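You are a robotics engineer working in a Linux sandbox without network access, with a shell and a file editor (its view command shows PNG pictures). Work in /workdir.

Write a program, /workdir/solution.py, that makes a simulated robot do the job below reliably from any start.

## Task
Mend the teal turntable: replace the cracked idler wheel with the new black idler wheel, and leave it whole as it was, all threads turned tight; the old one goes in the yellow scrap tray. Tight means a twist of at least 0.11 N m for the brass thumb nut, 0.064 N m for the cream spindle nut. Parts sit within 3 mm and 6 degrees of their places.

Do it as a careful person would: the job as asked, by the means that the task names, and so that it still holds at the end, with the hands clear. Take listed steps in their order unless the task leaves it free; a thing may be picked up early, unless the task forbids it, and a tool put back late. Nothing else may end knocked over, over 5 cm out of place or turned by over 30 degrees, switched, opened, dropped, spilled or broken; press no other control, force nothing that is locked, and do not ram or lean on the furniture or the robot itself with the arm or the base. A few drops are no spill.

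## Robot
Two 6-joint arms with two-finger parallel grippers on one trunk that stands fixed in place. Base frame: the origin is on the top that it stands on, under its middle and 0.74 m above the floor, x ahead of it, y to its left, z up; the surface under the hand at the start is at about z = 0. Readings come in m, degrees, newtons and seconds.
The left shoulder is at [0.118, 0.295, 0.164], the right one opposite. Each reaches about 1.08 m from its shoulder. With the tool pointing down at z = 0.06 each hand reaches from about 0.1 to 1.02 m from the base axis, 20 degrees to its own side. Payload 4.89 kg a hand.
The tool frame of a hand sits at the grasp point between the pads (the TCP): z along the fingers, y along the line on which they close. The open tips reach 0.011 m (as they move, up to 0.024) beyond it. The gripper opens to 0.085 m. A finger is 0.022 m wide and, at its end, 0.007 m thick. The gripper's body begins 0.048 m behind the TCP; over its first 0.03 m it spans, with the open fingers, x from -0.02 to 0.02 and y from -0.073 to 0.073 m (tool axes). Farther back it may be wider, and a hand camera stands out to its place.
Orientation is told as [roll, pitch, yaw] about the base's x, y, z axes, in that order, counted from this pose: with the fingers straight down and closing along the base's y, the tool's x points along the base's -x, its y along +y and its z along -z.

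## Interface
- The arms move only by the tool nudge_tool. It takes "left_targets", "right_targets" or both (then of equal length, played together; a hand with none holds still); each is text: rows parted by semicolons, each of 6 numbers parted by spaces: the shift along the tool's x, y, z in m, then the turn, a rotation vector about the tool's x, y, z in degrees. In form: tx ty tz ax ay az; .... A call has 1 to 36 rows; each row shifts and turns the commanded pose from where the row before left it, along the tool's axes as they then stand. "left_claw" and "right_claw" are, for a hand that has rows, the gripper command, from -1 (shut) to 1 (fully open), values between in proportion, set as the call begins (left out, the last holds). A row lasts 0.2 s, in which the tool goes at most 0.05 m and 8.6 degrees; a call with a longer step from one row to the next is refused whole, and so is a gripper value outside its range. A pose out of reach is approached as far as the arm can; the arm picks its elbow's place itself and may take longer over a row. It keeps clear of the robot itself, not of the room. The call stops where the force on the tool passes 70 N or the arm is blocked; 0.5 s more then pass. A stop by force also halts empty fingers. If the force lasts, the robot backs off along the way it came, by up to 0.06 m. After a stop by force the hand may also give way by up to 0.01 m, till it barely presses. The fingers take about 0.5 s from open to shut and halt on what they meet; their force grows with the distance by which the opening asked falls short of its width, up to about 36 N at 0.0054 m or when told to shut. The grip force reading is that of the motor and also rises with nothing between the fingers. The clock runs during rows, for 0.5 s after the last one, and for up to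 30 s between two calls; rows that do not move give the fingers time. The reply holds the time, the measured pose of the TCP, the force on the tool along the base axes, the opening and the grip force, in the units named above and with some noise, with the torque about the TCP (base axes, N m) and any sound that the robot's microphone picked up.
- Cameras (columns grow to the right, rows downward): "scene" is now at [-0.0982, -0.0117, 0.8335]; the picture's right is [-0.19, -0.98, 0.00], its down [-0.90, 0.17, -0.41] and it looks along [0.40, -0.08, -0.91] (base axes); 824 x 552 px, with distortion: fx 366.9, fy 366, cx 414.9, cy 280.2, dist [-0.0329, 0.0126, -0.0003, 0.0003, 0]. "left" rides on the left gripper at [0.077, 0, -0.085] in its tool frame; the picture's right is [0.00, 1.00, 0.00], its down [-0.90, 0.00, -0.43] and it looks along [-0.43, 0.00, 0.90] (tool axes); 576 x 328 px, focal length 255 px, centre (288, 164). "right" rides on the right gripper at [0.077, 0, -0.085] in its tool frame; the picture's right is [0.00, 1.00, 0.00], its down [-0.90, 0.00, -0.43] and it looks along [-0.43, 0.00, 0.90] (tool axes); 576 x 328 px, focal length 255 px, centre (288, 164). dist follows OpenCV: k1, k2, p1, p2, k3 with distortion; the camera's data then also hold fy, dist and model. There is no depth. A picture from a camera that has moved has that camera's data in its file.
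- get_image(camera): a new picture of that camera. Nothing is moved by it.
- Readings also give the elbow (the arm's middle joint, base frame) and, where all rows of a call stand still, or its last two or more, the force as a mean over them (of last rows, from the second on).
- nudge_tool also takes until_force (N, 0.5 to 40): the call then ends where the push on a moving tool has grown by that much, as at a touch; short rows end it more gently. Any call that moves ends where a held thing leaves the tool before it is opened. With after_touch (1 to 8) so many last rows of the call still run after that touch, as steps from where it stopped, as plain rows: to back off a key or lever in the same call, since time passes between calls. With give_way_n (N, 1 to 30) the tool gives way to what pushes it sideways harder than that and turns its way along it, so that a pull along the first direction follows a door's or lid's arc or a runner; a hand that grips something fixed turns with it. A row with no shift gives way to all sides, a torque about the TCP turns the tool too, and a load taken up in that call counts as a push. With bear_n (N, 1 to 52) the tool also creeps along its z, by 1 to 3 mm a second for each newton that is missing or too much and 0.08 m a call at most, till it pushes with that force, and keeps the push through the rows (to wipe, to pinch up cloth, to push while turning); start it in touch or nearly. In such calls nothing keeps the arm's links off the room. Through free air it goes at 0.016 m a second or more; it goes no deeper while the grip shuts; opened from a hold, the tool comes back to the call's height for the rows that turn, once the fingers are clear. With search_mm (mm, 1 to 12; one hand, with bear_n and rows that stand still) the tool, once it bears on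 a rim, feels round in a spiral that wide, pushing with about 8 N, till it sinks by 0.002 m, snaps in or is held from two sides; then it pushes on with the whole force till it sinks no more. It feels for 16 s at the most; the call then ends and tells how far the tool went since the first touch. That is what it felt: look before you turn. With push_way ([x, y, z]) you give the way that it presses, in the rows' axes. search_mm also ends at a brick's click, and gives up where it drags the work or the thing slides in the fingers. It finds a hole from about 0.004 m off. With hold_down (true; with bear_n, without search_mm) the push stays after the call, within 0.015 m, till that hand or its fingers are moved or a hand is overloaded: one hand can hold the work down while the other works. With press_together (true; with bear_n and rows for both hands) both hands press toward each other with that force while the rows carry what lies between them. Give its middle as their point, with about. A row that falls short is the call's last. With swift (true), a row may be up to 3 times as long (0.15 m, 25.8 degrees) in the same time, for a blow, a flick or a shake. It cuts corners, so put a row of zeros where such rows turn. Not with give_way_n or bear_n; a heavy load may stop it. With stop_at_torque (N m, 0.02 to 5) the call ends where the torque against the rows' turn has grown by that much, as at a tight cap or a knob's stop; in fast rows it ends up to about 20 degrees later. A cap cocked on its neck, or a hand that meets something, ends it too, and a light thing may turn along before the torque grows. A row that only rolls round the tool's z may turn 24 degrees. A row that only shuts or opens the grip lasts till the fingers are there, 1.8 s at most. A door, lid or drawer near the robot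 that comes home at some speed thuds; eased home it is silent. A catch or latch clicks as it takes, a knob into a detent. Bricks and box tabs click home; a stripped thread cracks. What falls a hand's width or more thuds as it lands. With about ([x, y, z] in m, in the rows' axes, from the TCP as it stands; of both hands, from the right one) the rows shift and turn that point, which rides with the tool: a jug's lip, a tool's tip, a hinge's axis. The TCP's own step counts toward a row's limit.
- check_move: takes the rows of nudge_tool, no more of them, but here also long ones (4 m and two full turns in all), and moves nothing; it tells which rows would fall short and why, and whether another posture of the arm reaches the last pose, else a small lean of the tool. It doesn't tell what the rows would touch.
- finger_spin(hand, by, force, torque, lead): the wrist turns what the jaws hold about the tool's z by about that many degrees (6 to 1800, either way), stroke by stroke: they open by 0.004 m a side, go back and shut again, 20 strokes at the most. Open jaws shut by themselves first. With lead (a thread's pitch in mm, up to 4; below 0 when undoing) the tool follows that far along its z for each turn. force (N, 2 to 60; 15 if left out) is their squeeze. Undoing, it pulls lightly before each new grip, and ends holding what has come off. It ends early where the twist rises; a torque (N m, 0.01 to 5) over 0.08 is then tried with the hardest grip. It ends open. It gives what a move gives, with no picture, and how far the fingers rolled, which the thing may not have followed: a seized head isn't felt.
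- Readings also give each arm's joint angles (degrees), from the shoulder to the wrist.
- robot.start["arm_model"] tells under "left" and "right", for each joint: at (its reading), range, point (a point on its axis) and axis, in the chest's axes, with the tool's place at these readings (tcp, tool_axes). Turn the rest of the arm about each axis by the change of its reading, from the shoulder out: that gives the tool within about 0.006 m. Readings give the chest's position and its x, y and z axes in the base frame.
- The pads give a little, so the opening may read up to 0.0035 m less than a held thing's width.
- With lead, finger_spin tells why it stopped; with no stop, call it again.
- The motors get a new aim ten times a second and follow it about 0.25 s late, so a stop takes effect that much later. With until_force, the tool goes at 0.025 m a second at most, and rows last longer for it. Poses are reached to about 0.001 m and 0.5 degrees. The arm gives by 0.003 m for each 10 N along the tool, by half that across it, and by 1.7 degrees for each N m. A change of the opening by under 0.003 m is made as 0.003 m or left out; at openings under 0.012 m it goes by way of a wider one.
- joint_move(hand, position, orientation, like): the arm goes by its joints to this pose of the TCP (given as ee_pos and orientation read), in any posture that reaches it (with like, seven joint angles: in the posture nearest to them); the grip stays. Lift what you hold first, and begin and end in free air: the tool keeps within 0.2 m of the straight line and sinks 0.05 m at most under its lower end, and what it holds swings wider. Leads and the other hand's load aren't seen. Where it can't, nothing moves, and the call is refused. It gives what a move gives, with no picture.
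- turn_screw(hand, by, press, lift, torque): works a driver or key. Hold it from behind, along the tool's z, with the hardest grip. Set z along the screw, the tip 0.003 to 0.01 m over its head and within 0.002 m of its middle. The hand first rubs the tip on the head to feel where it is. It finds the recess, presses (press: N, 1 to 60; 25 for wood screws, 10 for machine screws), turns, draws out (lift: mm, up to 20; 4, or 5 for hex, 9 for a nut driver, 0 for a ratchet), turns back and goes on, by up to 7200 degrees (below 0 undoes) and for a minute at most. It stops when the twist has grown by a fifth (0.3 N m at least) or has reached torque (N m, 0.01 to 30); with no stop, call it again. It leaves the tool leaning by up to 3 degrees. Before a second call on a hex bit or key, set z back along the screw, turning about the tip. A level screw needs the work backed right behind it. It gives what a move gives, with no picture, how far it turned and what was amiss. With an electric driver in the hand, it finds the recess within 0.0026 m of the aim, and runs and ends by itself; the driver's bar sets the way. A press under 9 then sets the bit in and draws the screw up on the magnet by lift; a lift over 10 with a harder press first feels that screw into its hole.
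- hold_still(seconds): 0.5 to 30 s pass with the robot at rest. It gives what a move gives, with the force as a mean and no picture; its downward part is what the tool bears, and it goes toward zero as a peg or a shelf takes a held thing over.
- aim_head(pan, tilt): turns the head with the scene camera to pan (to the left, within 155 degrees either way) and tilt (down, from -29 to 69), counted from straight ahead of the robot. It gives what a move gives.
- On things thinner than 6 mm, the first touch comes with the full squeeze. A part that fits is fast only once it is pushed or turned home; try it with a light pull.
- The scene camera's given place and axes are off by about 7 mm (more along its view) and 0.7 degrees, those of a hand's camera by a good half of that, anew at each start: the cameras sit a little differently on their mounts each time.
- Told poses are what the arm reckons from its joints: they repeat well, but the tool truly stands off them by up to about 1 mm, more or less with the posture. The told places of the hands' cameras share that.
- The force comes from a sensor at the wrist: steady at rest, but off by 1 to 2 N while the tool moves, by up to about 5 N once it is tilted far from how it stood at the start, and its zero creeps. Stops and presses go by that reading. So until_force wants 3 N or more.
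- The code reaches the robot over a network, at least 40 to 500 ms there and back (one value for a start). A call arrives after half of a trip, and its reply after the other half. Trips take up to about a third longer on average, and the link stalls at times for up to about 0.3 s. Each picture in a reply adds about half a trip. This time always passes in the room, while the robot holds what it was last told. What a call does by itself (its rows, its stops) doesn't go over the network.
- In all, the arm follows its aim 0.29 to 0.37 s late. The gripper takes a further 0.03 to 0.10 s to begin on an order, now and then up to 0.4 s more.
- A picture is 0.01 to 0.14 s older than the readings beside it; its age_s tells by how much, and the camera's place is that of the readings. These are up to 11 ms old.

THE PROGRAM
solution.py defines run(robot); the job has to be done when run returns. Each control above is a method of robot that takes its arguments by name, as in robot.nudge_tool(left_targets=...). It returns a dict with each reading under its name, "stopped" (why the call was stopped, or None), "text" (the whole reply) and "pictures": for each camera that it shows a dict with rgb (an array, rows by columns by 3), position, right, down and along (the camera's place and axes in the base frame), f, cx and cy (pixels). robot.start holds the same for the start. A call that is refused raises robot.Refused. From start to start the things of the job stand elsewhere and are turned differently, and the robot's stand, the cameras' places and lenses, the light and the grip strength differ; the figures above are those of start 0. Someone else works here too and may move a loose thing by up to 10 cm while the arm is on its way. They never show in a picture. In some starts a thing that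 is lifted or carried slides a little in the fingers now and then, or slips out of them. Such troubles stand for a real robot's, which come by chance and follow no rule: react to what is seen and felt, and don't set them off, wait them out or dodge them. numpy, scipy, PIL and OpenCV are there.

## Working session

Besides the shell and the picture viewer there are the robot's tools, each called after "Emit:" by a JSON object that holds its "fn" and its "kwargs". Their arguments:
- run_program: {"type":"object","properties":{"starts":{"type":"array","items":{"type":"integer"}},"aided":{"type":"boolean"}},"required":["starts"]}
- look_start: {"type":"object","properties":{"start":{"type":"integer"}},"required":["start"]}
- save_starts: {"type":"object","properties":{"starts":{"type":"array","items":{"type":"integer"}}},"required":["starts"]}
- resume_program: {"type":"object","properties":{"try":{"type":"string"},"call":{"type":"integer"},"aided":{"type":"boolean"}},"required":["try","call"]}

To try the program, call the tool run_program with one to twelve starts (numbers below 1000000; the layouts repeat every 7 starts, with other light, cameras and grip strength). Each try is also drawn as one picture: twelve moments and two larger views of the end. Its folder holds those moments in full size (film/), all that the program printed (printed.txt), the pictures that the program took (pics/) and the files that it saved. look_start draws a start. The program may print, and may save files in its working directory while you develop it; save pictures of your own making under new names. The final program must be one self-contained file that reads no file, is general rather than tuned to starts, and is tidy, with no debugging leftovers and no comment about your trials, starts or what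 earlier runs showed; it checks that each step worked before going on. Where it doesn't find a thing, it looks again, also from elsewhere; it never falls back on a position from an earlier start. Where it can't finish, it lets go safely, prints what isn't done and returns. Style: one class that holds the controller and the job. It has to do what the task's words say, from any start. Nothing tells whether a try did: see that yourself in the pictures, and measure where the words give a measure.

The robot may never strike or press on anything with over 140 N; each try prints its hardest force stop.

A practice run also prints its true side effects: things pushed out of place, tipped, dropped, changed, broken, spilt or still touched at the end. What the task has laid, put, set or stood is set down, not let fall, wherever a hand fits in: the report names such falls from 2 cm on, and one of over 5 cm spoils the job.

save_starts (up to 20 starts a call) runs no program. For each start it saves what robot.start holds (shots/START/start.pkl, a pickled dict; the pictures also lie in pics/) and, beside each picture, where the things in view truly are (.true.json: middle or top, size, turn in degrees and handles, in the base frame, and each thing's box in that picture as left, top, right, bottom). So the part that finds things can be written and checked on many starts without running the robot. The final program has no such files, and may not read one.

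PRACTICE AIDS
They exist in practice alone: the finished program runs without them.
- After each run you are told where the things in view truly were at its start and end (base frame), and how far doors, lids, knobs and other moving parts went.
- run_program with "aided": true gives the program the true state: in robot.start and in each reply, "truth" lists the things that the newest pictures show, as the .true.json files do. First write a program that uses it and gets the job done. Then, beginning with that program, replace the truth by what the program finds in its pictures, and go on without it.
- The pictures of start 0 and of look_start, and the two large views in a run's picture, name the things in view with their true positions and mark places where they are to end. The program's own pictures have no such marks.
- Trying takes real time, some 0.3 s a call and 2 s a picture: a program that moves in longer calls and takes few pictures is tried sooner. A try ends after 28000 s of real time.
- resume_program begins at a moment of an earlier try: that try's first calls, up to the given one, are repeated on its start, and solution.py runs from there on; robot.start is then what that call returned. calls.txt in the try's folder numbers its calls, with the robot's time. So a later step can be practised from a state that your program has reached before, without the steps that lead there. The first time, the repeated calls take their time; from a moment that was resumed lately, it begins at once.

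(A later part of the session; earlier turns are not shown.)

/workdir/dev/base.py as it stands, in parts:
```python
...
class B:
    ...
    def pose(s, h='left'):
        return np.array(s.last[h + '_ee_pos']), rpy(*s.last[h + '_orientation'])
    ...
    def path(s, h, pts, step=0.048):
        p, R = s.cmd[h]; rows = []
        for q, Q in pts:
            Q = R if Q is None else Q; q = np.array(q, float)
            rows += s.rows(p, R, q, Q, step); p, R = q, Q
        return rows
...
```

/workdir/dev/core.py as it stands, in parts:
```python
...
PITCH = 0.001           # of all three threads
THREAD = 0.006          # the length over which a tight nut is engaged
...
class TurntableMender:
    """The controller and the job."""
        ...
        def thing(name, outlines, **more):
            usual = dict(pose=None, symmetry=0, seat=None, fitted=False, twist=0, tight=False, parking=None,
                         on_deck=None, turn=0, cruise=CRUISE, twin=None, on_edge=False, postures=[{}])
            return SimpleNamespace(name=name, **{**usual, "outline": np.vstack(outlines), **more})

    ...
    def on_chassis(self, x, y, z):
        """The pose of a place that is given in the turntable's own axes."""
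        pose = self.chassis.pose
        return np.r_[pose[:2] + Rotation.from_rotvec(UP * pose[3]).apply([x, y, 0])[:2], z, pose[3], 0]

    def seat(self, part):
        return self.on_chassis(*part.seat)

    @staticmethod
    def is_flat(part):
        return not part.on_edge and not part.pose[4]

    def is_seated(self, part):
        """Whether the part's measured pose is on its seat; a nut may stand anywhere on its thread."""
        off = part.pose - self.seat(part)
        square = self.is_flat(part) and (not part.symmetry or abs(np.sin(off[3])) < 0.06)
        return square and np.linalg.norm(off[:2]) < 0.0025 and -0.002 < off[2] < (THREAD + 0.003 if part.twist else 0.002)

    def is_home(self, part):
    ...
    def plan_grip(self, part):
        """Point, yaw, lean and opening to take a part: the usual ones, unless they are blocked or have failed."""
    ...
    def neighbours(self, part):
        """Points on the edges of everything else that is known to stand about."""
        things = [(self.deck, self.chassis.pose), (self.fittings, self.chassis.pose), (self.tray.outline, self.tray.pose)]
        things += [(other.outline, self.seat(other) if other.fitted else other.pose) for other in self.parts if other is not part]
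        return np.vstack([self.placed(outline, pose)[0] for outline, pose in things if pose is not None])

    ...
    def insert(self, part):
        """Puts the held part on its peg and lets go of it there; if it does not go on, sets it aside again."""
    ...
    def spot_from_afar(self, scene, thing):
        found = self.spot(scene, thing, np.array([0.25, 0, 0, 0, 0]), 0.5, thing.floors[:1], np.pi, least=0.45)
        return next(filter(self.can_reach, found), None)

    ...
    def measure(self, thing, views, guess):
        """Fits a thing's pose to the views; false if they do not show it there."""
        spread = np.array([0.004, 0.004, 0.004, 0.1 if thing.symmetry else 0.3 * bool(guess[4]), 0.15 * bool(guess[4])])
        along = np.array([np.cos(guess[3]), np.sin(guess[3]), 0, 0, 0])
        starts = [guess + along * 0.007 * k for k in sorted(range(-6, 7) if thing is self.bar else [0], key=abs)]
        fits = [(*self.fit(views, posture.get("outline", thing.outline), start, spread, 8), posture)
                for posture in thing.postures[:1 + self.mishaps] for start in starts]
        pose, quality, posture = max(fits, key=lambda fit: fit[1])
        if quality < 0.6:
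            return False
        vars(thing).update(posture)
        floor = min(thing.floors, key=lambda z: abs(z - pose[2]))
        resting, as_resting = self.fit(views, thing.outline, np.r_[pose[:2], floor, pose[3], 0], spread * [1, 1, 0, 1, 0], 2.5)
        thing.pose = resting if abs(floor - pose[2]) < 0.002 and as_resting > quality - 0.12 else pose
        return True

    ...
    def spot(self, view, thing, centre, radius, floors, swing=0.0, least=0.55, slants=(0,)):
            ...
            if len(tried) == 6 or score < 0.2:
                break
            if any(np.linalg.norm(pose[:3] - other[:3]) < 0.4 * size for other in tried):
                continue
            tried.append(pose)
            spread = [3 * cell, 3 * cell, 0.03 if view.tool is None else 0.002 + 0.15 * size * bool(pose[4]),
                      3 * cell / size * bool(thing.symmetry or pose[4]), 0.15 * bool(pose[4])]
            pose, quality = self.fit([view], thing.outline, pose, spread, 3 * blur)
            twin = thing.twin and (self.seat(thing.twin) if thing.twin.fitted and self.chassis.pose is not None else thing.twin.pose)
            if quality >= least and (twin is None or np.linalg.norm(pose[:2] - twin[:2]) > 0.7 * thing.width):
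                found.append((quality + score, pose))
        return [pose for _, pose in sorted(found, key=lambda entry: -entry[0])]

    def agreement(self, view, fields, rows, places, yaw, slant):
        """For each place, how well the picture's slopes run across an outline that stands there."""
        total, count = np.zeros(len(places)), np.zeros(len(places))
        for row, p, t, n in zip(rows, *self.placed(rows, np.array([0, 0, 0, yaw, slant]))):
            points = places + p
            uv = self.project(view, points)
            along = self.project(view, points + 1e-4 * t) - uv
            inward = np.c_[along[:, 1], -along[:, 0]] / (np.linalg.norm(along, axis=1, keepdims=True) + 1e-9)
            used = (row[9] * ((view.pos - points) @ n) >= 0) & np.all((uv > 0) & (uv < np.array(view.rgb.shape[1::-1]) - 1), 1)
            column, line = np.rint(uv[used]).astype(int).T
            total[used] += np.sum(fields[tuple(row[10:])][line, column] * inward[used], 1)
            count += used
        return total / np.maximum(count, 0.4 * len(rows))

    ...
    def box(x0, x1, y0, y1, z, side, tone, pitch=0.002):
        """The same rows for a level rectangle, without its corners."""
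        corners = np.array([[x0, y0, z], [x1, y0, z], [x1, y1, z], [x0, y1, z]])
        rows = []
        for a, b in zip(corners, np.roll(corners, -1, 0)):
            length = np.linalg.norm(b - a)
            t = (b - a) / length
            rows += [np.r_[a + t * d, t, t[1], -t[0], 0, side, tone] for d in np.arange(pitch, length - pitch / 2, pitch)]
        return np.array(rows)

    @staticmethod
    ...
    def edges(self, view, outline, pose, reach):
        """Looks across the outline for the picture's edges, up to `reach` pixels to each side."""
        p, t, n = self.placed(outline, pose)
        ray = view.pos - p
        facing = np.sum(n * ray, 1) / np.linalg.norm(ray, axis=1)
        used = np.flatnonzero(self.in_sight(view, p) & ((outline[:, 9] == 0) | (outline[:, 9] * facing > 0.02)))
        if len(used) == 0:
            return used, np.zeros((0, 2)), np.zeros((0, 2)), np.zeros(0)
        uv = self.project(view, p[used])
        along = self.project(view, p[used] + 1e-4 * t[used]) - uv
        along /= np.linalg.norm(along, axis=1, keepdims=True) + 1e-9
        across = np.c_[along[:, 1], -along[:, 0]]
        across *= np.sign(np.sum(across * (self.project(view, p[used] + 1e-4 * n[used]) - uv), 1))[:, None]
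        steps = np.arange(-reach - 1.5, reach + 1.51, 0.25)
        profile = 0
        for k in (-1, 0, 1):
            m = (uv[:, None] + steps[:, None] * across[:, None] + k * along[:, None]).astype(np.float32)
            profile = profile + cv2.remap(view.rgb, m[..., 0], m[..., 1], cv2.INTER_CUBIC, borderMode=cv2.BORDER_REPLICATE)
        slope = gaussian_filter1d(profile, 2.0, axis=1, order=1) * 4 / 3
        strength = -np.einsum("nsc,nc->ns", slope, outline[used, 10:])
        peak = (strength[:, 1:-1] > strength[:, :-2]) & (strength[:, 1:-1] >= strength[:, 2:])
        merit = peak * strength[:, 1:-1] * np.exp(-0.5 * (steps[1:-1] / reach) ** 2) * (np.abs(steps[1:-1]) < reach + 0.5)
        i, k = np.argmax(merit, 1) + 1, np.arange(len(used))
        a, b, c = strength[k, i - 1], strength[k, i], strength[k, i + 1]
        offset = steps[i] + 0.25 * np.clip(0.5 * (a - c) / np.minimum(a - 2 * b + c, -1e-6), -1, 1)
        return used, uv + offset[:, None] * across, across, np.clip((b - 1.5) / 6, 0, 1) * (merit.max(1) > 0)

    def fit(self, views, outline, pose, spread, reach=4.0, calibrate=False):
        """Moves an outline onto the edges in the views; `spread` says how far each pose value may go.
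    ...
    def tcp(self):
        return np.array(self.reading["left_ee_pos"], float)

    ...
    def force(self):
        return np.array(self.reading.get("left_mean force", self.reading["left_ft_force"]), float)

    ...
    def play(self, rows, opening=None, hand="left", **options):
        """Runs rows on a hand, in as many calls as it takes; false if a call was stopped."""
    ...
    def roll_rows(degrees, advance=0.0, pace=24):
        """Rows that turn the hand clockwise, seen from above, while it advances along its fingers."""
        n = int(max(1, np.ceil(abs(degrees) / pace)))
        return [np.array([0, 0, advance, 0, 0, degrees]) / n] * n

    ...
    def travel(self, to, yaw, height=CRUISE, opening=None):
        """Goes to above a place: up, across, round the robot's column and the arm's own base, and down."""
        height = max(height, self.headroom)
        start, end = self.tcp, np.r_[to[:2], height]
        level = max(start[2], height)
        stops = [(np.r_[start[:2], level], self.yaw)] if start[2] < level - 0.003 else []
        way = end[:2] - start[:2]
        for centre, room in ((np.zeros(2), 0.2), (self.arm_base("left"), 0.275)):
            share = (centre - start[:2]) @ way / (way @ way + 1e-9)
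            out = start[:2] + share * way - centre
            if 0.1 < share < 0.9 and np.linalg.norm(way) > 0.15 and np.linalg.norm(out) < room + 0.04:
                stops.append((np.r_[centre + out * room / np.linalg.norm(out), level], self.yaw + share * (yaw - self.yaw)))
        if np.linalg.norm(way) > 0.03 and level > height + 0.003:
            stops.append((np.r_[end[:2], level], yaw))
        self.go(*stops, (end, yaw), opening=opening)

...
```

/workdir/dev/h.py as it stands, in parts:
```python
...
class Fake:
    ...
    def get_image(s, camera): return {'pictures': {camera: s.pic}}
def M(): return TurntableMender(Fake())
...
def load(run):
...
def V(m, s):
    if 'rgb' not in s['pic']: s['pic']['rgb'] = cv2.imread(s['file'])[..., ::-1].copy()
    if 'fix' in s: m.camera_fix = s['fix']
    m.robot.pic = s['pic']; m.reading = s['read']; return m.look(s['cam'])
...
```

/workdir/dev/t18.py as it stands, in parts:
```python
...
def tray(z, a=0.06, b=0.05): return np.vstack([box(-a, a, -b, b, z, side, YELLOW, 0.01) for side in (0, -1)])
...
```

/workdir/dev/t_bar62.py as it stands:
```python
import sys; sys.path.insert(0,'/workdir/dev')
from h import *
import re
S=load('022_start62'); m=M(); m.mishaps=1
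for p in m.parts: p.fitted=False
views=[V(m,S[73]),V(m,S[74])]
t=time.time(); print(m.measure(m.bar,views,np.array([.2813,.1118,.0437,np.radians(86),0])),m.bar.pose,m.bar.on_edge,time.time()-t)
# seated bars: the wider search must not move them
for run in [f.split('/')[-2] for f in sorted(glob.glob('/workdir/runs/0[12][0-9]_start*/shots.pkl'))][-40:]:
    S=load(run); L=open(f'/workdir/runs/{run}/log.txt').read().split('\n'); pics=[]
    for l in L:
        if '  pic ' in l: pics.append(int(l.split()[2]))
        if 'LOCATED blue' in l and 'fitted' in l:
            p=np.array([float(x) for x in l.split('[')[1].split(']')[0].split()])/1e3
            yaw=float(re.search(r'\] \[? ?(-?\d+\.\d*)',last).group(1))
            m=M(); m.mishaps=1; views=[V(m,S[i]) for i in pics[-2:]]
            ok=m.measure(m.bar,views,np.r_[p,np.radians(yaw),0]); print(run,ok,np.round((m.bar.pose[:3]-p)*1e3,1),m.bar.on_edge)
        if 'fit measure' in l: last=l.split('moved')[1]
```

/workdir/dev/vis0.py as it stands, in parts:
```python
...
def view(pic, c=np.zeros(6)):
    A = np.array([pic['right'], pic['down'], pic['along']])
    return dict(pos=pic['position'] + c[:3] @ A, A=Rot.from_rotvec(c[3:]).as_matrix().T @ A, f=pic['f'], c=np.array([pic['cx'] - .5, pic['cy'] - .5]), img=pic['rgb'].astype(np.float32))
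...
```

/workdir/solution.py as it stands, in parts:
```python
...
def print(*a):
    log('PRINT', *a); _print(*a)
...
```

```bash
cd /workdir/dev && python3 - <<'E'
s=open('core.py').read()
def rep(a,b):
    global s
    assert s.count(a)==1,(a,s.count(a)); s=s.replace(a,b)
rep('''        return square and np.linalg.norm(off[:2]) < 0.0025 and -0.002 < off[2] < (THREAD + 0.003 if part.twist else 0.002)
''','''        highest = THREAD + 0.003 if part.twist else 0.002
        return square and np.linalg.norm(off[:2]) < 0.0025 and -0.002 < off[2] < highest
''')
rep('''        things = [(self.deck, self.chassis.pose), (self.fittings, self.chassis.pose), (self.tray.outline, self.tray.pose)]
        things += [(other.outline, self.seat(other) if other.fitted else other.pose) for other in self.parts if other is not part]
''','''        things = [(self.deck, self.chassis.pose), (self.fittings, self.chassis.pose)]
        things += [(other.outline, self.whereabouts(other)) for other in (self.tray, *self.parts) if other is not part]
''')
rep('''    @staticmethod
    def is_flat(part):''','''    def whereabouts(self, thing):
        """Where a thing is taken to be: on its seat, or else where it was last seen."""
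        return self.seat(thing) if thing.fitted and self.chassis.pose is not None else thing.pose

    @staticmethod
    def is_flat(part):''')
rep('''            twin = thing.twin and (self.seat(thing.twin) if thing.twin.fitted and self.chassis.pose is not None else thing.twin.pose)
''','''            twin = thing.twin and self.whereabouts(thing.twin)
''')
rep('''        resting, as_resting = self.fit(views, thing.outline, np.r_[pose[:2], floor, pose[3], 0], spread * [1, 1, 0, 1, 0], 2.5)
''','''        on_floor = np.r_[pose[:2], floor, pose[3], 0]
        resting, as_resting = self.fit(views, thing.outline, on_floor, spread * [1, 1, 0, 1, 0], 2.5)
''')
rep('''            used = (row[9] * ((view.pos - points) @ n) >= 0) & np.all((uv > 0) & (uv < np.array(view.rgb.shape[1::-1]) - 1), 1)
''','''            inside = np.all((uv > 0) & (uv < np.array(view.rgb.shape[1::-1]) - 1), 1)
            used = inside & (row[9] * ((view.pos - points) @ n) >= 0)
''')
rep('''            rows += [np.r_[a + t * d, t, t[1], -t[0], 0, side, tone] for d in np.arange(pitch, length - pitch / 2, pitch)]
''','''            rows += [np.r_[a + t * d, t, t[1], -t[0], 0, side, tone]
                     for d in np.arange(pitch, length - pitch / 2, pitch)]
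''')
rep('''            profile = profile + cv2.remap(view.rgb, m[..., 0], m[..., 1], cv2.INTER_CUBIC, borderMode=cv2.BORDER_REPLICATE)
''','''            profile += cv2.remap(view.rgb, m[..., 0], m[..., 1], cv2.INTER_CUBIC, borderMode=cv2.BORDER_REPLICATE)
''')
rep('''        merit = peak * strength[:, 1:-1] * np.exp(-0.5 * (steps[1:-1] / reach) ** 2) * (np.abs(steps[1:-1]) < reach + 0.5)
''','''        nearness = np.exp(-0.5 * (steps[1:-1] / reach) ** 2) * (np.abs(steps[1:-1]) < reach + 0.5)
        merit = peak * strength[:, 1:-1] * nearness
''')
rep('''                stops.append((np.r_[centre + out * room / np.linalg.norm(out), level], self.yaw + share * (yaw - self.yaw)))
''','''                bypass = np.r_[centre + out * room / np.linalg.norm(out), level]
                stops.append((bypass, self.yaw + share * (yaw - self.yaw)))
''')
open('core.py','w').write(s)
print(max(map(len,s.split('\n'))))
E
python3 t_bar62.py 2>&1 | awk '{print $2,$NF}' | sort | uniq -c
python3 - <<'E'
import sys; sys.path.insert(0,'/workdir/dev')
from h import *
S=load('022_start62'); m=M()
v=V(m,S[0]); print(S[0]['cam'])
for t in (m.platter,m.tray,m.new_wheel): t.pose=m.spot_from_afar(v,t); print(t.name,t.pose)
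m.chassis.pose=np.r_[.2056,.1013,0,np.radians(-94.4),0]
print(m.neighbours(m.new_wheel).shape, m.plan_grip(m.new_wheel))
E
grep -n "truth\|open(\|pickle\|trial\|start [0-9]" core.py; cp core.py core_023.py; cp core.py ../solution.py
```

```text
120
     52 True False
      1 [0.2815391 0.5051803588867188
left
platter [0.20314213 0.10089556 0.05087422 0.         0.        ]
scrap tray [0.25145198 0.00618245 0.00000241 1.48353944 0.        ]
black idler wheel [0.56882437 0.37616632 0.01602921 0.         0.        ]
(1368, 3) (array([0.56882437, 0.37616632, 0.03902921]), -90.0, np.float64(0.0), 0.053)
671:        trials = []
677:                trials += [(score[i], np.r_[grid[i], z, yaw, slant]) for i in np.argsort(-score)[:40]]
679:        for score, pose in sorted(trials, key=lambda trial: -trial[0]):
```

Emit:
{"fn": "run_program", "kwargs": {"starts": [68,69,70,71,72,73,74,75,76,77,78,79]}}

```text
start 68: the program ran to its end; ended at 1132 s after 575 calls; force stops 0; side effects: none; picture: runs/023_start68/film.png
truly, at the start (base frame, m): teal turntable middle [0.199, 0.056, 0.062], turned -93.0 degrees; black idler wheel middle [0.038, -0.204, 0.024], turned -89.0 degrees; turntable platter middle [0.201, 0.094, 0.081], turned -93.0 degrees; red centre ring middle [0.201, 0.094, 0.101], turned -93.0 degrees; cream spindle nut middle [0.201, 0.094, 0.119], turned -93.0 degrees; yellow scrap tray top [0.256, -0.282, 0.004], turned -106.0 degrees; turntable leaflet middle [0.45, 0.005, 0.133], turned -91.0 degrees; orange flannel middle [0.596, 0.442, 0.007], its own corners [[0.685, 0.589, 0.001], [0.535, 0.593, 0.001], [0.523, 0.293, 0.001], [0.622, 0.293, 0.021]], 40% lying open; red bead middle [0.51, -0.4, 0.014], turned -8.0 degrees
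truly, at the end (base frame, m): teal turntable middle [0.199, 0.057, 0.062], turned -94.0 degrees; turntable platter middle [0.202, 0.095, 0.081], turned -89.0 degrees; red centre ring middle [0.202, 0.095, 0.101], turned -130.0 degrees; cream spindle nut middle [0.201, 0.095, 0.119], turned -151.0 degrees; cracked idler wheel middle [0.256, -0.281, 0.012], turned -135.0 degrees; yellow scrap tray top [0.256, -0.282, 0.004], turned -106.0 degrees; turntable leaflet middle [0.45, 0.005, 0.133], turned -91.0 degrees
The brass thumb nut is tight, at 0.22 N m.
The brass thumb nut is tight, at 0.20 N m.
Trying again: the fingers missed the red centre ring.
The cream spindle nut is tight, at 0.13 N m.
The turntable is mended.

start 69: the program ran to its end; ended at 1271 s after 547 calls; force stops 0; side effects: none; picture: runs/023_start69/film.png
truly, at the start (base frame, m): teal turntable middle [0.203, 0.062, 0.062], turned -95.0 degrees; black idler wheel middle [0.067, -0.214, 0.024], turned -94.0 degrees; turntable platter middle [0.206, 0.1, 0.081], turned -95.0 degrees; red centre ring middle [0.206, 0.1, 0.101], turned -95.0 degrees; cream spindle nut middle [0.206, 0.1, 0.119], turned -95.0 degrees; yellow scrap tray top [0.25, -0.288, 0.004], turned -78.0 degrees; turntable leaflet middle [0.454, 0.035, 0.133], turned -95.0 degrees; orange flannel middle [0.596, 0.442, 0.007], its own corners [[0.685, 0.589, 0.001], [0.535, 0.593, 0.001], [0.523, 0.293, 0.001], [0.622, 0.293, 0.021]], 40% lying open; red bead middle [0.51, -0.4, 0.014], turned -8.0 degrees
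truly, at the end (base frame, m): teal turntable middle [0.202, 0.063, 0.062], turned -94.0 degrees; turntable platter middle [0.205, 0.101, 0.081], turned -94.0 degrees; red centre ring middle [0.206, 0.1, 0.101], turned -94.0 degrees; cream spindle nut middle [0.205, 0.101, 0.119], turned -168.0 degrees; cracked idler wheel middle [0.25, -0.288, 0.012], turned -135.0 degrees; yellow scrap tray top [0.251, -0.288, 0.004], turned -78.0 degrees; turntable leaflet middle [0.454, 0.035, 0.133], turned -95.0 degrees
The brass thumb nut is tight, at 0.19 N m.
The brass thumb nut is tight, at 0.24 N m.
The cream spindle nut is tight, at 0.34 N m.
The turntable is mended.

start 70: the program ran to its end; ended at 1213 s after 555 calls; force stops 0; side effects: none; picture: runs/023_start70/film.png
truly, at the start (base frame, m): teal turntable middle [0.209, 0.067, 0.062], turned -97.0 degrees; black idler wheel middle [0.037, -0.232, 0.024], turned -101.0 degrees; turntable platter middle [0.213, 0.105, 0.081], turned -97.0 degrees; red centre ring middle [0.213, 0.105, 0.101], turned -97.0 degrees; cream spindle nut middle [0.213, 0.105, 0.119], turned -97.0 degrees; yellow scrap tray top [0.23, -0.192, 0.004], turned -113.0 degrees; orange flannel middle [0.596, 0.442, 0.007], its own corners [[0.685, 0.589, 0.001], [0.535, 0.593, 0.001], [0.523, 0.293, 0.001], [0.622, 0.293, 0.021]], 40% lying open; turntable leaflet middle [0.457, 0.027, 0.133], turned -88.0 degrees; red bead middle [0.51, -0.4, 0.014], turned -8.0 degrees
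truly, at the end (base frame, m): teal turntable middle [0.209, 0.068, 0.062], turned -97.0 degrees; turntable platter middle [0.213, 0.106, 0.081], turned -97.0 degrees; red centre ring middle [0.213, 0.106, 0.101], turned -96.0 degrees; cream spindle nut middle [0.213, 0.106, 0.119], turned -169.0 degrees; cracked idler wheel middle [0.229, -0.192, 0.012], turned -135.0 degrees; yellow scrap tray top [0.23, -0.192, 0.004], turned -113.0 degrees; turntable leaflet middle [0.457, 0.027, 0.133], turned -88.0 degrees; yellow scrap tray middle [0.23, -0.192, 0.013], turned -113.0 degrees
The brass thumb nut is tight, at 0.20 N m.
The brass thumb nut is tight, at 0.21 N m.
The cream spindle nut is tight, at 0.13 N m.
The turntable is mended.

start 71: the program ran to its end; ended at 1214 s after 595 calls; force stops 0; side effects: none; picture: runs/023_start71/film.png
truly, at the start (base frame, m): teal turntable middle [0.194, 0.004, 0.062], turned -91.0 degrees; black idler wheel middle [0.082, -0.247, 0.024], turned -84.0 degrees; turntable platter middle [0.195, 0.042, 0.081], turned -91.0 degrees; red centre ring middle [0.195, 0.042, 0.101], turned -91.0 degrees; cream spindle nut middle [0.195, 0.042, 0.119], turned -91.0 degrees; yellow scrap tray top [0.238, -0.29, 0.004], turned -93.0 degrees; turntable leaflet middle [0.434, 0.023, 0.133], turned -93.0 degrees; red bead middle [0.51, -0.4, 0.014], turned -8.0 degrees; yellow scrap tray middle [0.238, -0.29, 0.013], turned -93.0 degrees
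truly, at the end (base frame, m): teal turntable middle [0.194, 0.004, 0.062], turned -91.0 degrees; turntable platter middle [0.195, 0.042, 0.081], turned -91.0 degrees; red centre ring middle [0.196, 0.042, 0.101], turned -92.0 degrees; cream spindle nut middle [0.195, 0.042, 0.119], turned -143.0 degrees; cracked idler wheel middle [0.238, -0.289, 0.012], turned -136.0 degrees; yellow scrap tray top [0.238, -0.29, 0.004], turned -93.0 degrees; turntable leaflet middle [0.434, 0.023, 0.133], turned -93.0 degrees; spare part board middle [0.082, -0.247, 0.013], turned -84.0 degrees; yellow scrap tray middle [0.238, -0.29, 0.013], turned -93.0 degrees
Trying again: the brass thumb nut slipped out of the fingers.
The brass thumb nut is tight, at 0.15 N m.
The brass thumb nut is tight, at 0.18 N m.
The cream spindle nut is tight, at 0.12 N m.
The turntable is mended.

start 72: the program ran to its end; ended at 1077 s after 571 calls; force stops 0; side effects: none; picture: runs/023_start72/film.png
truly, at the start (base frame, m): teal turntable middle [0.2, 0.015, 0.062], turned -94.0 degrees; black idler wheel middle [0.074, -0.262, 0.024], turned -102.0 degrees; turntable platter middle [0.203, 0.052, 0.081], turned -94.0 degrees; red centre ring middle [0.203, 0.052, 0.101], turned -94.0 degrees; cream spindle nut middle [0.203, 0.052, 0.119], turned -94.0 degrees; yellow scrap tray top [0.245, -0.25, 0.004], turned -121.0 degrees; turntable leaflet middle [0.447, 0.028, 0.133], turned -87.0 degrees; red bead middle [0.51, -0.4, 0.014], turned -8.0 degrees; orange flannel middle [0.596, 0.442, 0.007], its own corners [[0.685, 0.589, 0.001], [0.535, 0.593, 0.001], [0.523, 0.293, 0.001], [0.622, 0.293, 0.021]], 40% lying open
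truly, at the end (base frame, m): teal turntable middle [0.2, 0.016, 0.062], turned -94.0 degrees; turntable platter middle [0.202, 0.053, 0.081], turned -94.0 degrees; red centre ring middle [0.203, 0.053, 0.101], turned -95.0 degrees; cream spindle nut middle [0.203, 0.053, 0.119], turned -152.0 degrees; cracked idler wheel middle [0.245, -0.25, 0.012], turned -135.0 degrees; yellow scrap tray top [0.245, -0.25, 0.004], turned -121.0 degrees; turntable leaflet middle [0.447, 0.028, 0.133], turned -87.0 degrees; yellow scrap tray middle [0.245, -0.25, 0.013], turned -121.0 degrees
The brass thumb nut is tight, at 0.20 N m.
The brass thumb nut is tight, at 0.18 N m.
Trying again: the fingers missed the cream spindle nut.
The cream spindle nut is tight, at 0.11 N m.
The turntable is mended.

start 73: the program ran to its end; ended at 1105 s after 576 calls; force stops 0; side effects: none; picture: runs/023_start73/film.png
truly, at the start (base frame, m): teal turntable middle [0.184, 0.075, 0.062], turned -94.0 degrees; black idler wheel middle [0.064, -0.22, 0.024], turned -93.0 degrees; turntable platter middle [0.187, 0.113, 0.081], turned -94.0 degrees; red centre ring middle [0.187, 0.113, 0.101], turned -94.0 degrees; cream spindle nut middle [0.187, 0.113, 0.119], turned -94.0 degrees; yellow scrap tray top [0.256, -0.213, 0.004], turned -98.0 degrees; orange flannel middle [0.596, 0.442, 0.007], its own corners [[0.685, 0.589, 0.001], [0.535, 0.593, 0.001], [0.523, 0.293, 0.001], [0.622, 0.293, 0.021]], 40% lying open; turntable leaflet middle [0.452, 0.059, 0.133], turned -83.0 degrees; yellow scrap tray middle [0.256, -0.213, 0.013], turned -98.0 degrees
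truly, at the end (base frame, m): teal turntable middle [0.184, 0.076, 0.062], turned -94.0 degrees; turntable platter middle [0.187, 0.114, 0.081], turned -94.0 degrees; red centre ring middle [0.188, 0.114, 0.101], turned -94.0 degrees; cream spindle nut middle [0.187, 0.114, 0.119], turned -159.0 degrees; cracked idler wheel middle [0.257, -0.213, 0.012], turned -135.0 degrees; yellow scrap tray top [0.256, -0.213, 0.004], turned -98.0 degrees; turntable leaflet middle [0.452, 0.059, 0.133], turned -83.0 degrees; yellow scrap tray middle [0.256, -0.213, 0.013], turned -98.0 degrees
The brass thumb nut is tight, at 0.25 N m.
The brass thumb nut is tight, at 0.20 N m.
Trying again: the fingers missed the platter.
The cream spindle nut is tight, at 0.12 N m.
The turntable is mended.

start 74: the program ran to its end; ended at 1244 s after 586 calls; force stops 0; side effects: none; picture: runs/023_start74/film.png
truly, at the start (base frame, m): teal turntable middle [0.196, 0.037, 0.062], turned -96.0 degrees; black idler wheel middle [0.029, -0.266, 0.024], turned -70.0 degrees; turntable platter middle [0.2, 0.075, 0.081], turned -96.0 degrees; red centre ring middle [0.2, 0.075, 0.101], turned -96.0 degrees; cream spindle nut middle [0.2, 0.075, 0.119], turned -96.0 degrees; yellow scrap tray top [0.255, -0.22, 0.004], turned -88.0 degrees; turntable leaflet middle [0.444, 0.014, 0.133], turned -90.0 degrees; orange flannel middle [0.596, 0.442, 0.007], its own corners [[0.685, 0.589, 0.001], [0.535, 0.593, 0.001], [0.523, 0.293, 0.001], [0.622, 0.293, 0.021]], 40% lying open; red bead middle [0.51, -0.4, 0.014], turned -8.0 degrees
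truly, at the end (base frame, m): teal turntable middle [0.195, 0.037, 0.062], turned -95.0 degrees; turntable platter middle [0.198, 0.075, 0.081], turned -95.0 degrees; red centre ring middle [0.198, 0.076, 0.101], turned -96.0 degrees; cream spindle nut middle [0.198, 0.075, 0.119], turned -160.0 degrees; cracked idler wheel middle [0.254, -0.22, 0.012], turned -135.0 degrees; yellow scrap tray top [0.255, -0.22, 0.004], turned -88.0 degrees; turntable leaflet middle [0.444, 0.014, 0.133], turned -90.0 degrees; yellow scrap tray middle [0.255, -0.22, 0.013], turned -88.0 degrees
The brass thumb nut is tight, at 0.18 N m.
The brass thumb nut is tight, at 0.18 N m.
Trying again: the fingers missed the platter.
The cream spindle nut is tight, at 0.12 N m.
The turntable is mended.

start 75: the program ran to its end; ended at 1099 s after 571 calls; force stops 0; side effects: none; picture: runs/023_start75/film.png
truly, at the start (base frame, m): teal turntable middle [0.199, 0.056, 0.062], turned -93.0 degrees; black idler wheel middle [0.038, -0.204, 0.024], turned -89.0 degrees; turntable platter middle [0.201, 0.094, 0.081], turned -93.0 degrees; red centre ring middle [0.201, 0.094, 0.101], turned -93.0 degrees; cream spindle nut middle [0.201, 0.094, 0.119], turned -93.0 degrees; yellow scrap tray top [0.256, -0.282, 0.004], turned -106.0 degrees; turntable leaflet middle [0.45, 0.005, 0.133], turned -91.0 degrees; orange flannel middle [0.596, 0.442, 0.007], its own corners [[0.685, 0.589, 0.001], [0.535, 0.593, 0.001], [0.523, 0.293, 0.001], [0.622, 0.293, 0.021]], 40% lying open; red bead middle [0.51, -0.4, 0.014], turned -8.0 degrees; yellow scrap tray middle [0.256, -0.282, 0.013], turned -106.0 degrees
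truly, at the end (base frame, m): teal turntable middle [0.198, 0.057, 0.062], turned -93.0 degrees; turntable platter middle [0.201, 0.095, 0.081], turned -93.0 degrees; red centre ring middle [0.2, 0.094, 0.101], turned -93.0 degrees; cream spindle nut middle [0.201, 0.095, 0.119], turned -157.0 degrees; cracked idler wheel middle [0.256, -0.283, 0.012], turned -135.0 degrees; yellow scrap tray top [0.256, -0.282, 0.004], turned -106.0 degrees; turntable leaflet middle [0.45, 0.005, 0.133], turned -91.0 degrees
Trying again: the brass thumb nut slipped out of the fingers.
The brass thumb nut is tight, at 0.17 N m.
The brass thumb nut is tight, at 0.18 N m.
The cream spindle nut is tight, at 0.12 N m.
The turntable is mended.

start 76: the program ran to its end; ended at 1225 s after 568 calls; force stops 0; side effects: none; picture: runs/023_start76/film.png
truly, at the start (base frame, m): teal turntable middle [0.203, 0.062, 0.062], turned -95.0 degrees; black idler wheel middle [0.067, -0.214, 0.024], turned -94.0 degrees; turntable platter middle [0.206, 0.1, 0.081], turned -95.0 degrees; red centre ring middle [0.206, 0.1, 0.101], turned -95.0 degrees; cream spindle nut middle [0.206, 0.1, 0.119], turned -95.0 degrees; yellow scrap tray top [0.25, -0.288, 0.004], turned -78.0 degrees; turntable leaflet middle [0.454, 0.035, 0.133], turned -95.0 degrees; orange flannel middle [0.596, 0.442, 0.007], its own corners [[0.685, 0.589, 0.001], [0.535, 0.593, 0.001], [0.523, 0.293, 0.001], [0.622, 0.293, 0.021]], 40% lying open; red bead middle [0.51, -0.4, 0.014], turned -8.0 degrees
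truly, at the end (base frame, m): teal turntable middle [0.203, 0.063, 0.062], turned -95.0 degrees; turntable platter middle [0.206, 0.101, 0.081], turned -95.0 degrees; red centre ring middle [0.206, 0.101, 0.101], turned -94.0 degrees; cream spindle nut middle [0.206, 0.101, 0.119], turned -158.0 degrees; cracked idler wheel middle [0.251, -0.287, 0.012], turned -135.0 degrees; yellow scrap tray top [0.25, -0.288, 0.004], turned -78.0 degrees; turntable leaflet middle [0.454, 0.035, 0.133], turned -95.0 degrees
The brass thumb nut is tight, at 0.19 N m.
The brass thumb nut is tight, at 0.23 N m.
The cream spindle nut is tight, at 0.13 N m.
The turntable is mended.

start 77: the program ran to its end; ended at 1324 s after 553 calls; force stops 0; side effects: none; picture: runs/023_start77/film.png
truly, at the start (base frame, m): teal turntable middle [0.209, 0.067, 0.062], turned -97.0 degrees; black idler wheel middle [0.037, -0.232, 0.024], turned -101.0 degrees; turntable platter middle [0.213, 0.105, 0.081], turned -97.0 degrees; red centre ring middle [0.213, 0.105, 0.101], turned -97.0 degrees; cream spindle nut middle [0.213, 0.105, 0.119], turned -97.0 degrees; yellow scrap tray top [0.23, -0.192, 0.004], turned -113.0 degrees; turntable leaflet middle [0.457, 0.027, 0.133], turned -88.0 degrees; orange flannel middle [0.596, 0.442, 0.007], its own corners [[0.685, 0.589, 0.001], [0.535, 0.593, 0.001], [0.523, 0.293, 0.001], [0.622, 0.293, 0.021]], 40% lying open
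truly, at the end (base frame, m): teal turntable middle [0.208, 0.068, 0.062], turned -96.0 degrees; turntable platter middle [0.212, 0.106, 0.081], turned -96.0 degrees; red centre ring middle [0.212, 0.106, 0.101], turned -96.0 degrees; cream spindle nut middle [0.212, 0.106, 0.119], turned -171.0 degrees; cracked idler wheel middle [0.229, -0.191, 0.012], turned -135.0 degrees; yellow scrap tray top [0.23, -0.192, 0.004], turned -113.0 degrees; turntable leaflet middle [0.457, 0.027, 0.133], turned -88.0 degrees; yellow scrap tray middle [0.23, -0.192, 0.013], turned -113.0 degrees
The brass thumb nut is tight, at 0.21 N m.
The brass thumb nut is tight, at 0.21 N m.
The cream spindle nut is tight, at 0.33 N m.
The turntable is mended.

start 78: the program ran to its end; ended at 1105 s after 578 calls; force stops 0; side effects: none; picture: runs/023_start78/film.png
truly, at the start (base frame, m): teal turntable middle [0.194, 0.004, 0.062], turned -91.0 degrees; black idler wheel middle [0.082, -0.247, 0.024], turned -84.0 degrees; turntable platter middle [0.195, 0.042, 0.081], turned -91.0 degrees; red centre ring middle [0.195, 0.042, 0.101], turned -91.0 degrees; cream spindle nut middle [0.195, 0.042, 0.119], turned -91.0 degrees; yellow scrap tray top [0.238, -0.29, 0.004], turned -93.0 degrees; turntable leaflet middle [0.434, 0.023, 0.133], turned -93.0 degrees; red bead middle [0.51, -0.4, 0.014], turned -8.0 degrees; orange flannel middle [0.596, 0.442, 0.007], its own corners [[0.685, 0.589, 0.001], [0.535, 0.593, 0.001], [0.523, 0.293, 0.001], [0.622, 0.293, 0.021]], 40% lying open
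truly, at the end (base frame, m): teal turntable middle [0.193, 0.004, 0.062], turned -91.0 degrees; turntable platter middle [0.194, 0.042, 0.081], turned -92.0 degrees; red centre ring middle [0.194, 0.042, 0.101], turned -91.0 degrees; cream spindle nut middle [0.194, 0.042, 0.119], turned -147.0 degrees; cracked idler wheel middle [0.238, -0.289, 0.012], turned -136.0 degrees; yellow scrap tray top [0.238, -0.29, 0.004], turned -93.0 degrees; turntable leaflet middle [0.434, 0.023, 0.133], turned -93.0 degrees; spare part board middle [0.082, -0.247, 0.013], turned -84.0 degrees; yellow scrap tray middle [0.238, -0.29, 0.013], turned -93.0 degrees
The brass thumb nut is tight, at 0.20 N m.
The brass thumb nut is tight, at 0.19 N m.
Trying again: the fingers missed the red centre ring.
The cream spindle nut is tight, at 0.13 N m.
The turntable is mended.

start 79: the program ran to its end; ended at 1245 s after 570 calls; force stops 0; side effects: none; picture: runs/023_start79/film.png
truly, at the start (base frame, m): teal turntable middle [0.2, 0.015, 0.062], turned -94.0 degrees; black idler wheel middle [0.074, -0.262, 0.024], turned -102.0 degrees; turntable platter middle [0.203, 0.052, 0.081], turned -94.0 degrees; red centre ring middle [0.203, 0.052, 0.101], turned -94.0 degrees; cream spindle nut middle [0.203, 0.052, 0.119], turned -94.0 degrees; yellow scrap tray top [0.245, -0.25, 0.004], turned -121.0 degrees; turntable leaflet middle [0.447, 0.028, 0.133], turned -87.0 degrees; red bead middle [0.51, -0.4, 0.014], turned -8.0 degrees; orange flannel middle [0.596, 0.442, 0.007], its own corners [[0.685, 0.589, 0.001], [0.535, 0.593, 0.001], [0.523, 0.293, 0.001], [0.622, 0.293, 0.021]], 40% lying open; yellow scrap tray middle [0.245, -0.25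, 0.013], turned -121.0 degrees
truly, at the end (base frame, m): teal turntable middle [0.2, 0.015, 0.062], turned -94.0 degrees; turntable platter middle [0.203, 0.053, 0.081], turned -94.0 degrees; red centre ring middle [0.203, 0.053, 0.101], turned -88.0 degrees; cream spindle nut middle [0.203, 0.053, 0.119], turned -157.0 degrees; cracked idler wheel middle [0.246, -0.249, 0.012], turned -135.0 degrees; yellow scrap tray top [0.245, -0.25, 0.004], turned -121.0 degrees; turntable leaflet middle [0.447, 0.028, 0.133], turned -87.0 degrees; yellow scrap tray middle [0.245, -0.25, 0.013], turned -121.0 degrees
The brass thumb nut is tight, at 0.17 N m.
Trying again: the brass thumb nut slipped out of the fingers.
The brass thumb nut is tight, at 0.23 N m.
The cream spindle nut is tight, at 0.12 N m.
The turntable is mended.
```

```bash
cd /workdir && ls runs/023_start69 && tail -22 runs/023_start69/calls.txt | cut -c1-260; echo; grep -il "crack" runs/023_start*/calls.txt; grep -ho "heard[^;]*" runs/023_start*/calls.txt | sort | uniq -c
```

```text
calls.txt
film
film.png
pics
printed.txt
solution.py
526 1218.2 s nudge_tool
527 1219.9 s nudge_tool
528 1224.7 s nudge_tool
529 1229.0 s nudge_tool
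530 1230.2 s nudge_tool
531 1231.9 s nudge_tool
532 1240.3 s nudge_tool
533 1244.8 s nudge_tool
534 1246.5 s nudge_tool
535 1253.2 s nudge_tool
536 1254.6 s nudge_tool
537 1255.8 s nudge_tool
538 1257.1 s nudge_tool
539 1258.4 s nudge_tool
540 1259.7 s nudge_tool
541 1261.4 s nudge_tool
542 1262.9 s nudge_tool
543 1265.2 s nudge_tool
544 1265.6 s get_image
545 1268.1 s nudge_tool
546 1268.6 s get_image
547 1270.8 s nudge_tool
```

```bash
cd /workdir && for d in runs/019_start* runs/02[012]_start*; do awk -v d=$d '/=== ON cream/{f=1} f&&/turn_nut<tighten/{for(i=1;i<=NF;i++) if($i=="T") s=s" "$(i+1)} END{if(s) print d, s}' $d/log.txt; done
```

```text
runs/019_start500  0.11 0.11
runs/019_start502  0.09 0.08 0.11
runs/019_start503  0.15 0.15
runs/019_start515  0.12 0.14
runs/019_start518  0.07 0.07 0.09 0.09 0.11 0.12
runs/019_start520  0.13 0.14
runs/019_start523  0.14 0.14
runs/019_start526  0.06 0.05 0.07 0.1 0.1
runs/019_start531  0.11 0.12
runs/019_start534  0.1 0.1 0.13 0.13
runs/019_start539  0.06 0.07 0.1 0.09
runs/020_start44  0.09 0.1 0.1 0.12 0.11
runs/020_start50  0.1 0.11 0.12
runs/020_start54  0.12 0.14 0.14
runs/020_start55  0.1 0.11
runs/021_start59  0.09 0.13 0.11
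runs/021_start64  0.08 0.09 0.11 0.1
runs/021_start65  0.15 0.17
runs/022_start62  0.1 0.09 0.09 0.11
runs/022_start66  0.12 0.12
runs/022_start67  0.12 0.13
```

View /workdir/runs/023_start68/film.png

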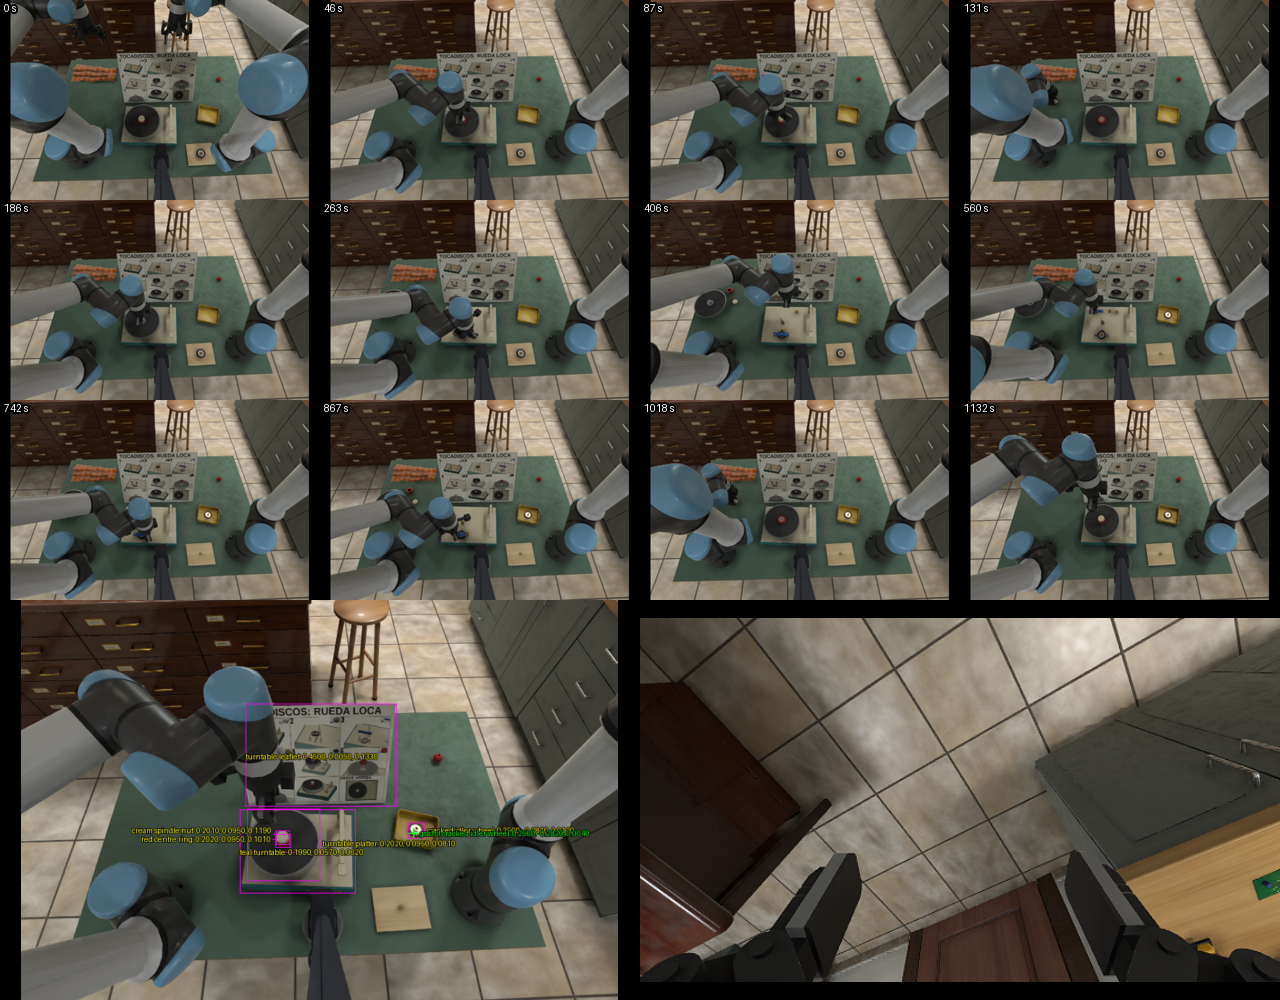

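```bash
cd /workdir/dev && cat > x_twist.py <<'E'


def run(robot):
    m = TurntableMender(robot)
    def show(tag):
        r = m.reading
        extra = [l[:90] for l in r['text'].split('\n') if l.startswith(('heard', 'stopped'))]
        print(tag, 'wrist %.1f' % m.wrist, 'T %.3f' % r['left_torque'][2], 'Fz %.1f' % m.force[2], 'z %.4f' % m.tcp[2], extra)
    def yaw():
        t = [t for t in robot.get_image(camera='left').get('truth', []) if 'cream' in t['name']]
        print('   truth', t and (t[0].get('yaw'), t[0].get('foot_top_z')))
    show('start'); yaw()
    m.play(m.roll_rows(170, PITCH * 170 / 360, 9.3)); show('pre'); yaw()
    for k in range(8):
        m.play(m.roll_rows(9, PITCH * 9 / 360)); show('9')
        if m.reading['left_torque'][2] > 0.06: break
    yaw()
    for k in range(40):
        m.play(m.roll_rows(3, PITCH * 3 / 360)); show('3')
        if k % 4 == 3: yaw()
        if m.reading['left_torque'][2] > 0.9 or m.wrist < -165: break
    yaw()
E
cat core.py x_twist.py > ../solution.py
```

```text
(no output)
```

Emit:
{"fn": "resume_program", "kwargs": {"try": "023_start69", "call": 534, "aided": true}}

```text
start 69: the program ran to its end; ended at 1315 s after 56 calls; force stops 0; side effects: rp crown is still touched; picture: runs/024_start69/film.png
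truly, at the start (base frame, m): teal turntable middle [0.203, 0.062, 0.062], turned -95.0 degrees; black idler wheel middle [0.067, -0.214, 0.024], turned -94.0 degrees; turntable platter middle [0.206, 0.1, 0.081], turned -95.0 degrees; red centre ring middle [0.206, 0.1, 0.101], turned -95.0 degrees; cream spindle nut middle [0.206, 0.1, 0.119], turned -95.0 degrees; yellow scrap tray top [0.25, -0.288, 0.004], turned -78.0 degrees; turntable leaflet middle [0.454, 0.035, 0.133], turned -95.0 degrees; orange flannel middle [0.596, 0.442, 0.007], its own corners [[0.685, 0.589, 0.001], [0.535, 0.593, 0.001], [0.523, 0.293, 0.001], [0.622, 0.293, 0.021]], 40% lying open; red bead middle [0.51, -0.4, 0.014], turned -8.0 degrees
truly, at the end (base frame, m): teal turntable middle [0.202, 0.063, 0.062], turned -94.0 degrees; turntable platter middle [0.205, 0.101, 0.081], turned -94.0 degrees; red centre ring middle [0.206, 0.1, 0.101], turned -94.0 degrees; cream spindle nut middle [0.205, 0.101, 0.119], turned -168.0 degrees; cracked idler wheel middle [0.25, -0.288, 0.012], turned -135.0 degrees; yellow scrap tray top [0.251, -0.288, 0.004], turned -78.0 degrees; turntable leaflet middle [0.454, 0.035, 0.133], turned -95.0 degrees; spare part board middle [0.067, -0.214, 0.013], turned -94.0 degrees; yellow scrap tray middle [0.251, -0.288, 0.013], turned -78.0 degrees
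start wrist 164.9 T -0.010 Fz -0.1 z 0.1376 []
   truth (16.0, [0.111, 0.129])
pre wrist -5.3 T 0.070 Fz -0.4 z 0.1373 []
   truth (-153.0, [0.11, 0.128])
9 wrist -14.0 T 0.110 Fz -0.8 z 0.1372 []
   truth (-162.0, [0.11, 0.128])
3 wrist -17.0 T 0.110 Fz -1.2 z 0.1372 []
3 wrist -19.9 T 0.100 Fz -0.7 z 0.1372 []
3 wrist -22.6 T 0.340 Fz -0.8 z 0.1371 []
3 wrist -25.3 T 0.450 Fz -0.5 z 0.1372 []
   truth (-168.0, [0.11, 0.128])
3 wrist -28.2 T 0.560 Fz -0.9 z 0.1373 []
3 wrist -31.4 T 0.460 Fz 0.4 z 0.1374 []
3 wrist -34.1 T 0.420 Fz -0.8 z 0.1374 []
3 wrist -37.3 T 0.350 Fz -0.6 z 0.1375 []
   truth (-168.0, [0.11, 0.128])
3 wrist -40.5 T 0.300 Fz -1.0 z 0.1376 []
3 wrist -43.8 T 0.200 Fz -0.6 z 0.1377 []
3 wrist -46.7 T 0.310 Fz -0.6 z 0.1378 []
3 wrist -49.3 T 0.380 Fz -0.8 z 0.1378 []
   truth (-168.0, [0.11, 0.128])
3 wrist -52.3 T 0.470 Fz -1.1 z 0.1378 []
3 wrist -55.1 T 0.440 Fz -1.2 z 0.1379 []
3 wrist -58.1 T 0.350 Fz -0.7 z 0.1380 []
3 wrist -61.8 T 0.330 Fz -0.6 z 0.1381 []
   truth (-168.0, [0.11, 0.128])
3 wrist -65.0 T 0.210 Fz -0.4 z 0.1381 []
3 wrist -67.5 T 0.370 Fz -0.4 z 0.1381 []
3 wrist -70.4 T 0.470 Fz -1.2 z 0.1381 []
3 wrist -73.3 T 0.500 Fz -0.6 z 0.1381 []
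   truth (-168.0, [0.11, 0.128])
3 wrist -76.6 T 0.480 Fz -0.8 z 0.1380 []
3 wrist -79.5 T 0.410 Fz -0.8 z 0.1380 []
3 wrist -82.6 T 0.360 Fz -0.3 z 0.1380 []
3 wrist -85.5 T 0.260 Fz 0.7 z 0.1381 []
   truth (-168.0, [0.11, 0.128])
3 wrist -88.6 T 0.220 Fz -0.7 z 0.1381 []
3 wrist -91.6 T 0.320 Fz 0.0 z 0.1381 []
3 wrist -94.5 T 0.420 Fz -1.5 z 0.1381 []
3 wrist -97.5 T 0.470 Fz -1.1 z 0.1381 []
   truth (-168.0, [0.11, 0.128])
3 wrist -100.5 T 0.440 Fz -0.5 z 0.1379 []
3 wrist -103.6 T 0.390 Fz -0.6 z 0.1378 []
3 wrist -106.6 T 0.340 Fz -0.6 z 0.1378 []
3 wrist -109.9 T 0.270 Fz -0.8 z 0.1378 []
   truth (-168.0, [0.11, 0.128])
3 wrist -112.5 T 0.370 Fz -0.2 z 0.1378 []
3 wrist -115.4 T 0.480 Fz -0.3 z 0.1378 []
3 wrist -118.3 T 0.540 Fz -0.9 z 0.1378 []
3 wrist -121.3 T 0.470 Fz -1.4 z 0.1378 []
   truth (-168.0, [0.11, 0.128])
3 wrist -124.5 T 0.410 Fz -0.4 z 0.1378 []
3 wrist -127.4 T 0.330 Fz -0.9 z 0.1377 []
3 wrist -130.6 T 0.300 Fz -1.1 z 0.1377 []
3 wrist -133.9 T 0.150 Fz -0.2 z 0.1377 []
   truth (-168.0, [0.11, 0.128])
   truth (-168.0, [0.11, 0.128])
```

```bash
cd /workdir && cp dev/core.py solution.py && mkdir -p v && python3 - <<'E'
import glob,cv2,numpy as np
ims=[]
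for s in range(68,80):
    fs=sorted(glob.glob(f'runs/023_start{s}/pics/*left.png'),key=lambda f:int(f.split('/')[-1].split('_')[0]))
    im=cv2.rotate(cv2.imread(fs[-1]),cv2.ROTATE_180)[:, 108:468].copy()
    cv2.putText(im,str(s),(5,20),0,.7,(0,255,255),2); ims.append(im)
cv2.imwrite('v/end023.png',np.vstack([np.hstack(ims[k:k+4]) for k in range(0,12,4)]))
fs=sorted(glob.glob('runs/023_start68/pics/*left.png'),key=lambda f:int(f.split('/')[-1].split('_')[0]))
print(len(fs))
pick=[fs[i] for i in (11,12,len(fs)-12,len(fs)-11,len(fs)-10,len(fs)-9,len(fs)-8,len(fs)-7)]
ims=[cv2.resize(cv2.rotate(cv2.imread(f),cv2.ROTATE_180)[70:250,198:378],(360,360),interpolation=cv2.INTER_CUBIC) for f in pick]
cv2.imwrite('v/ring68.png',np.vstack([np.hstack(ims[:4]),np.hstack(ims[4:])]))
E
```

```text
109
```

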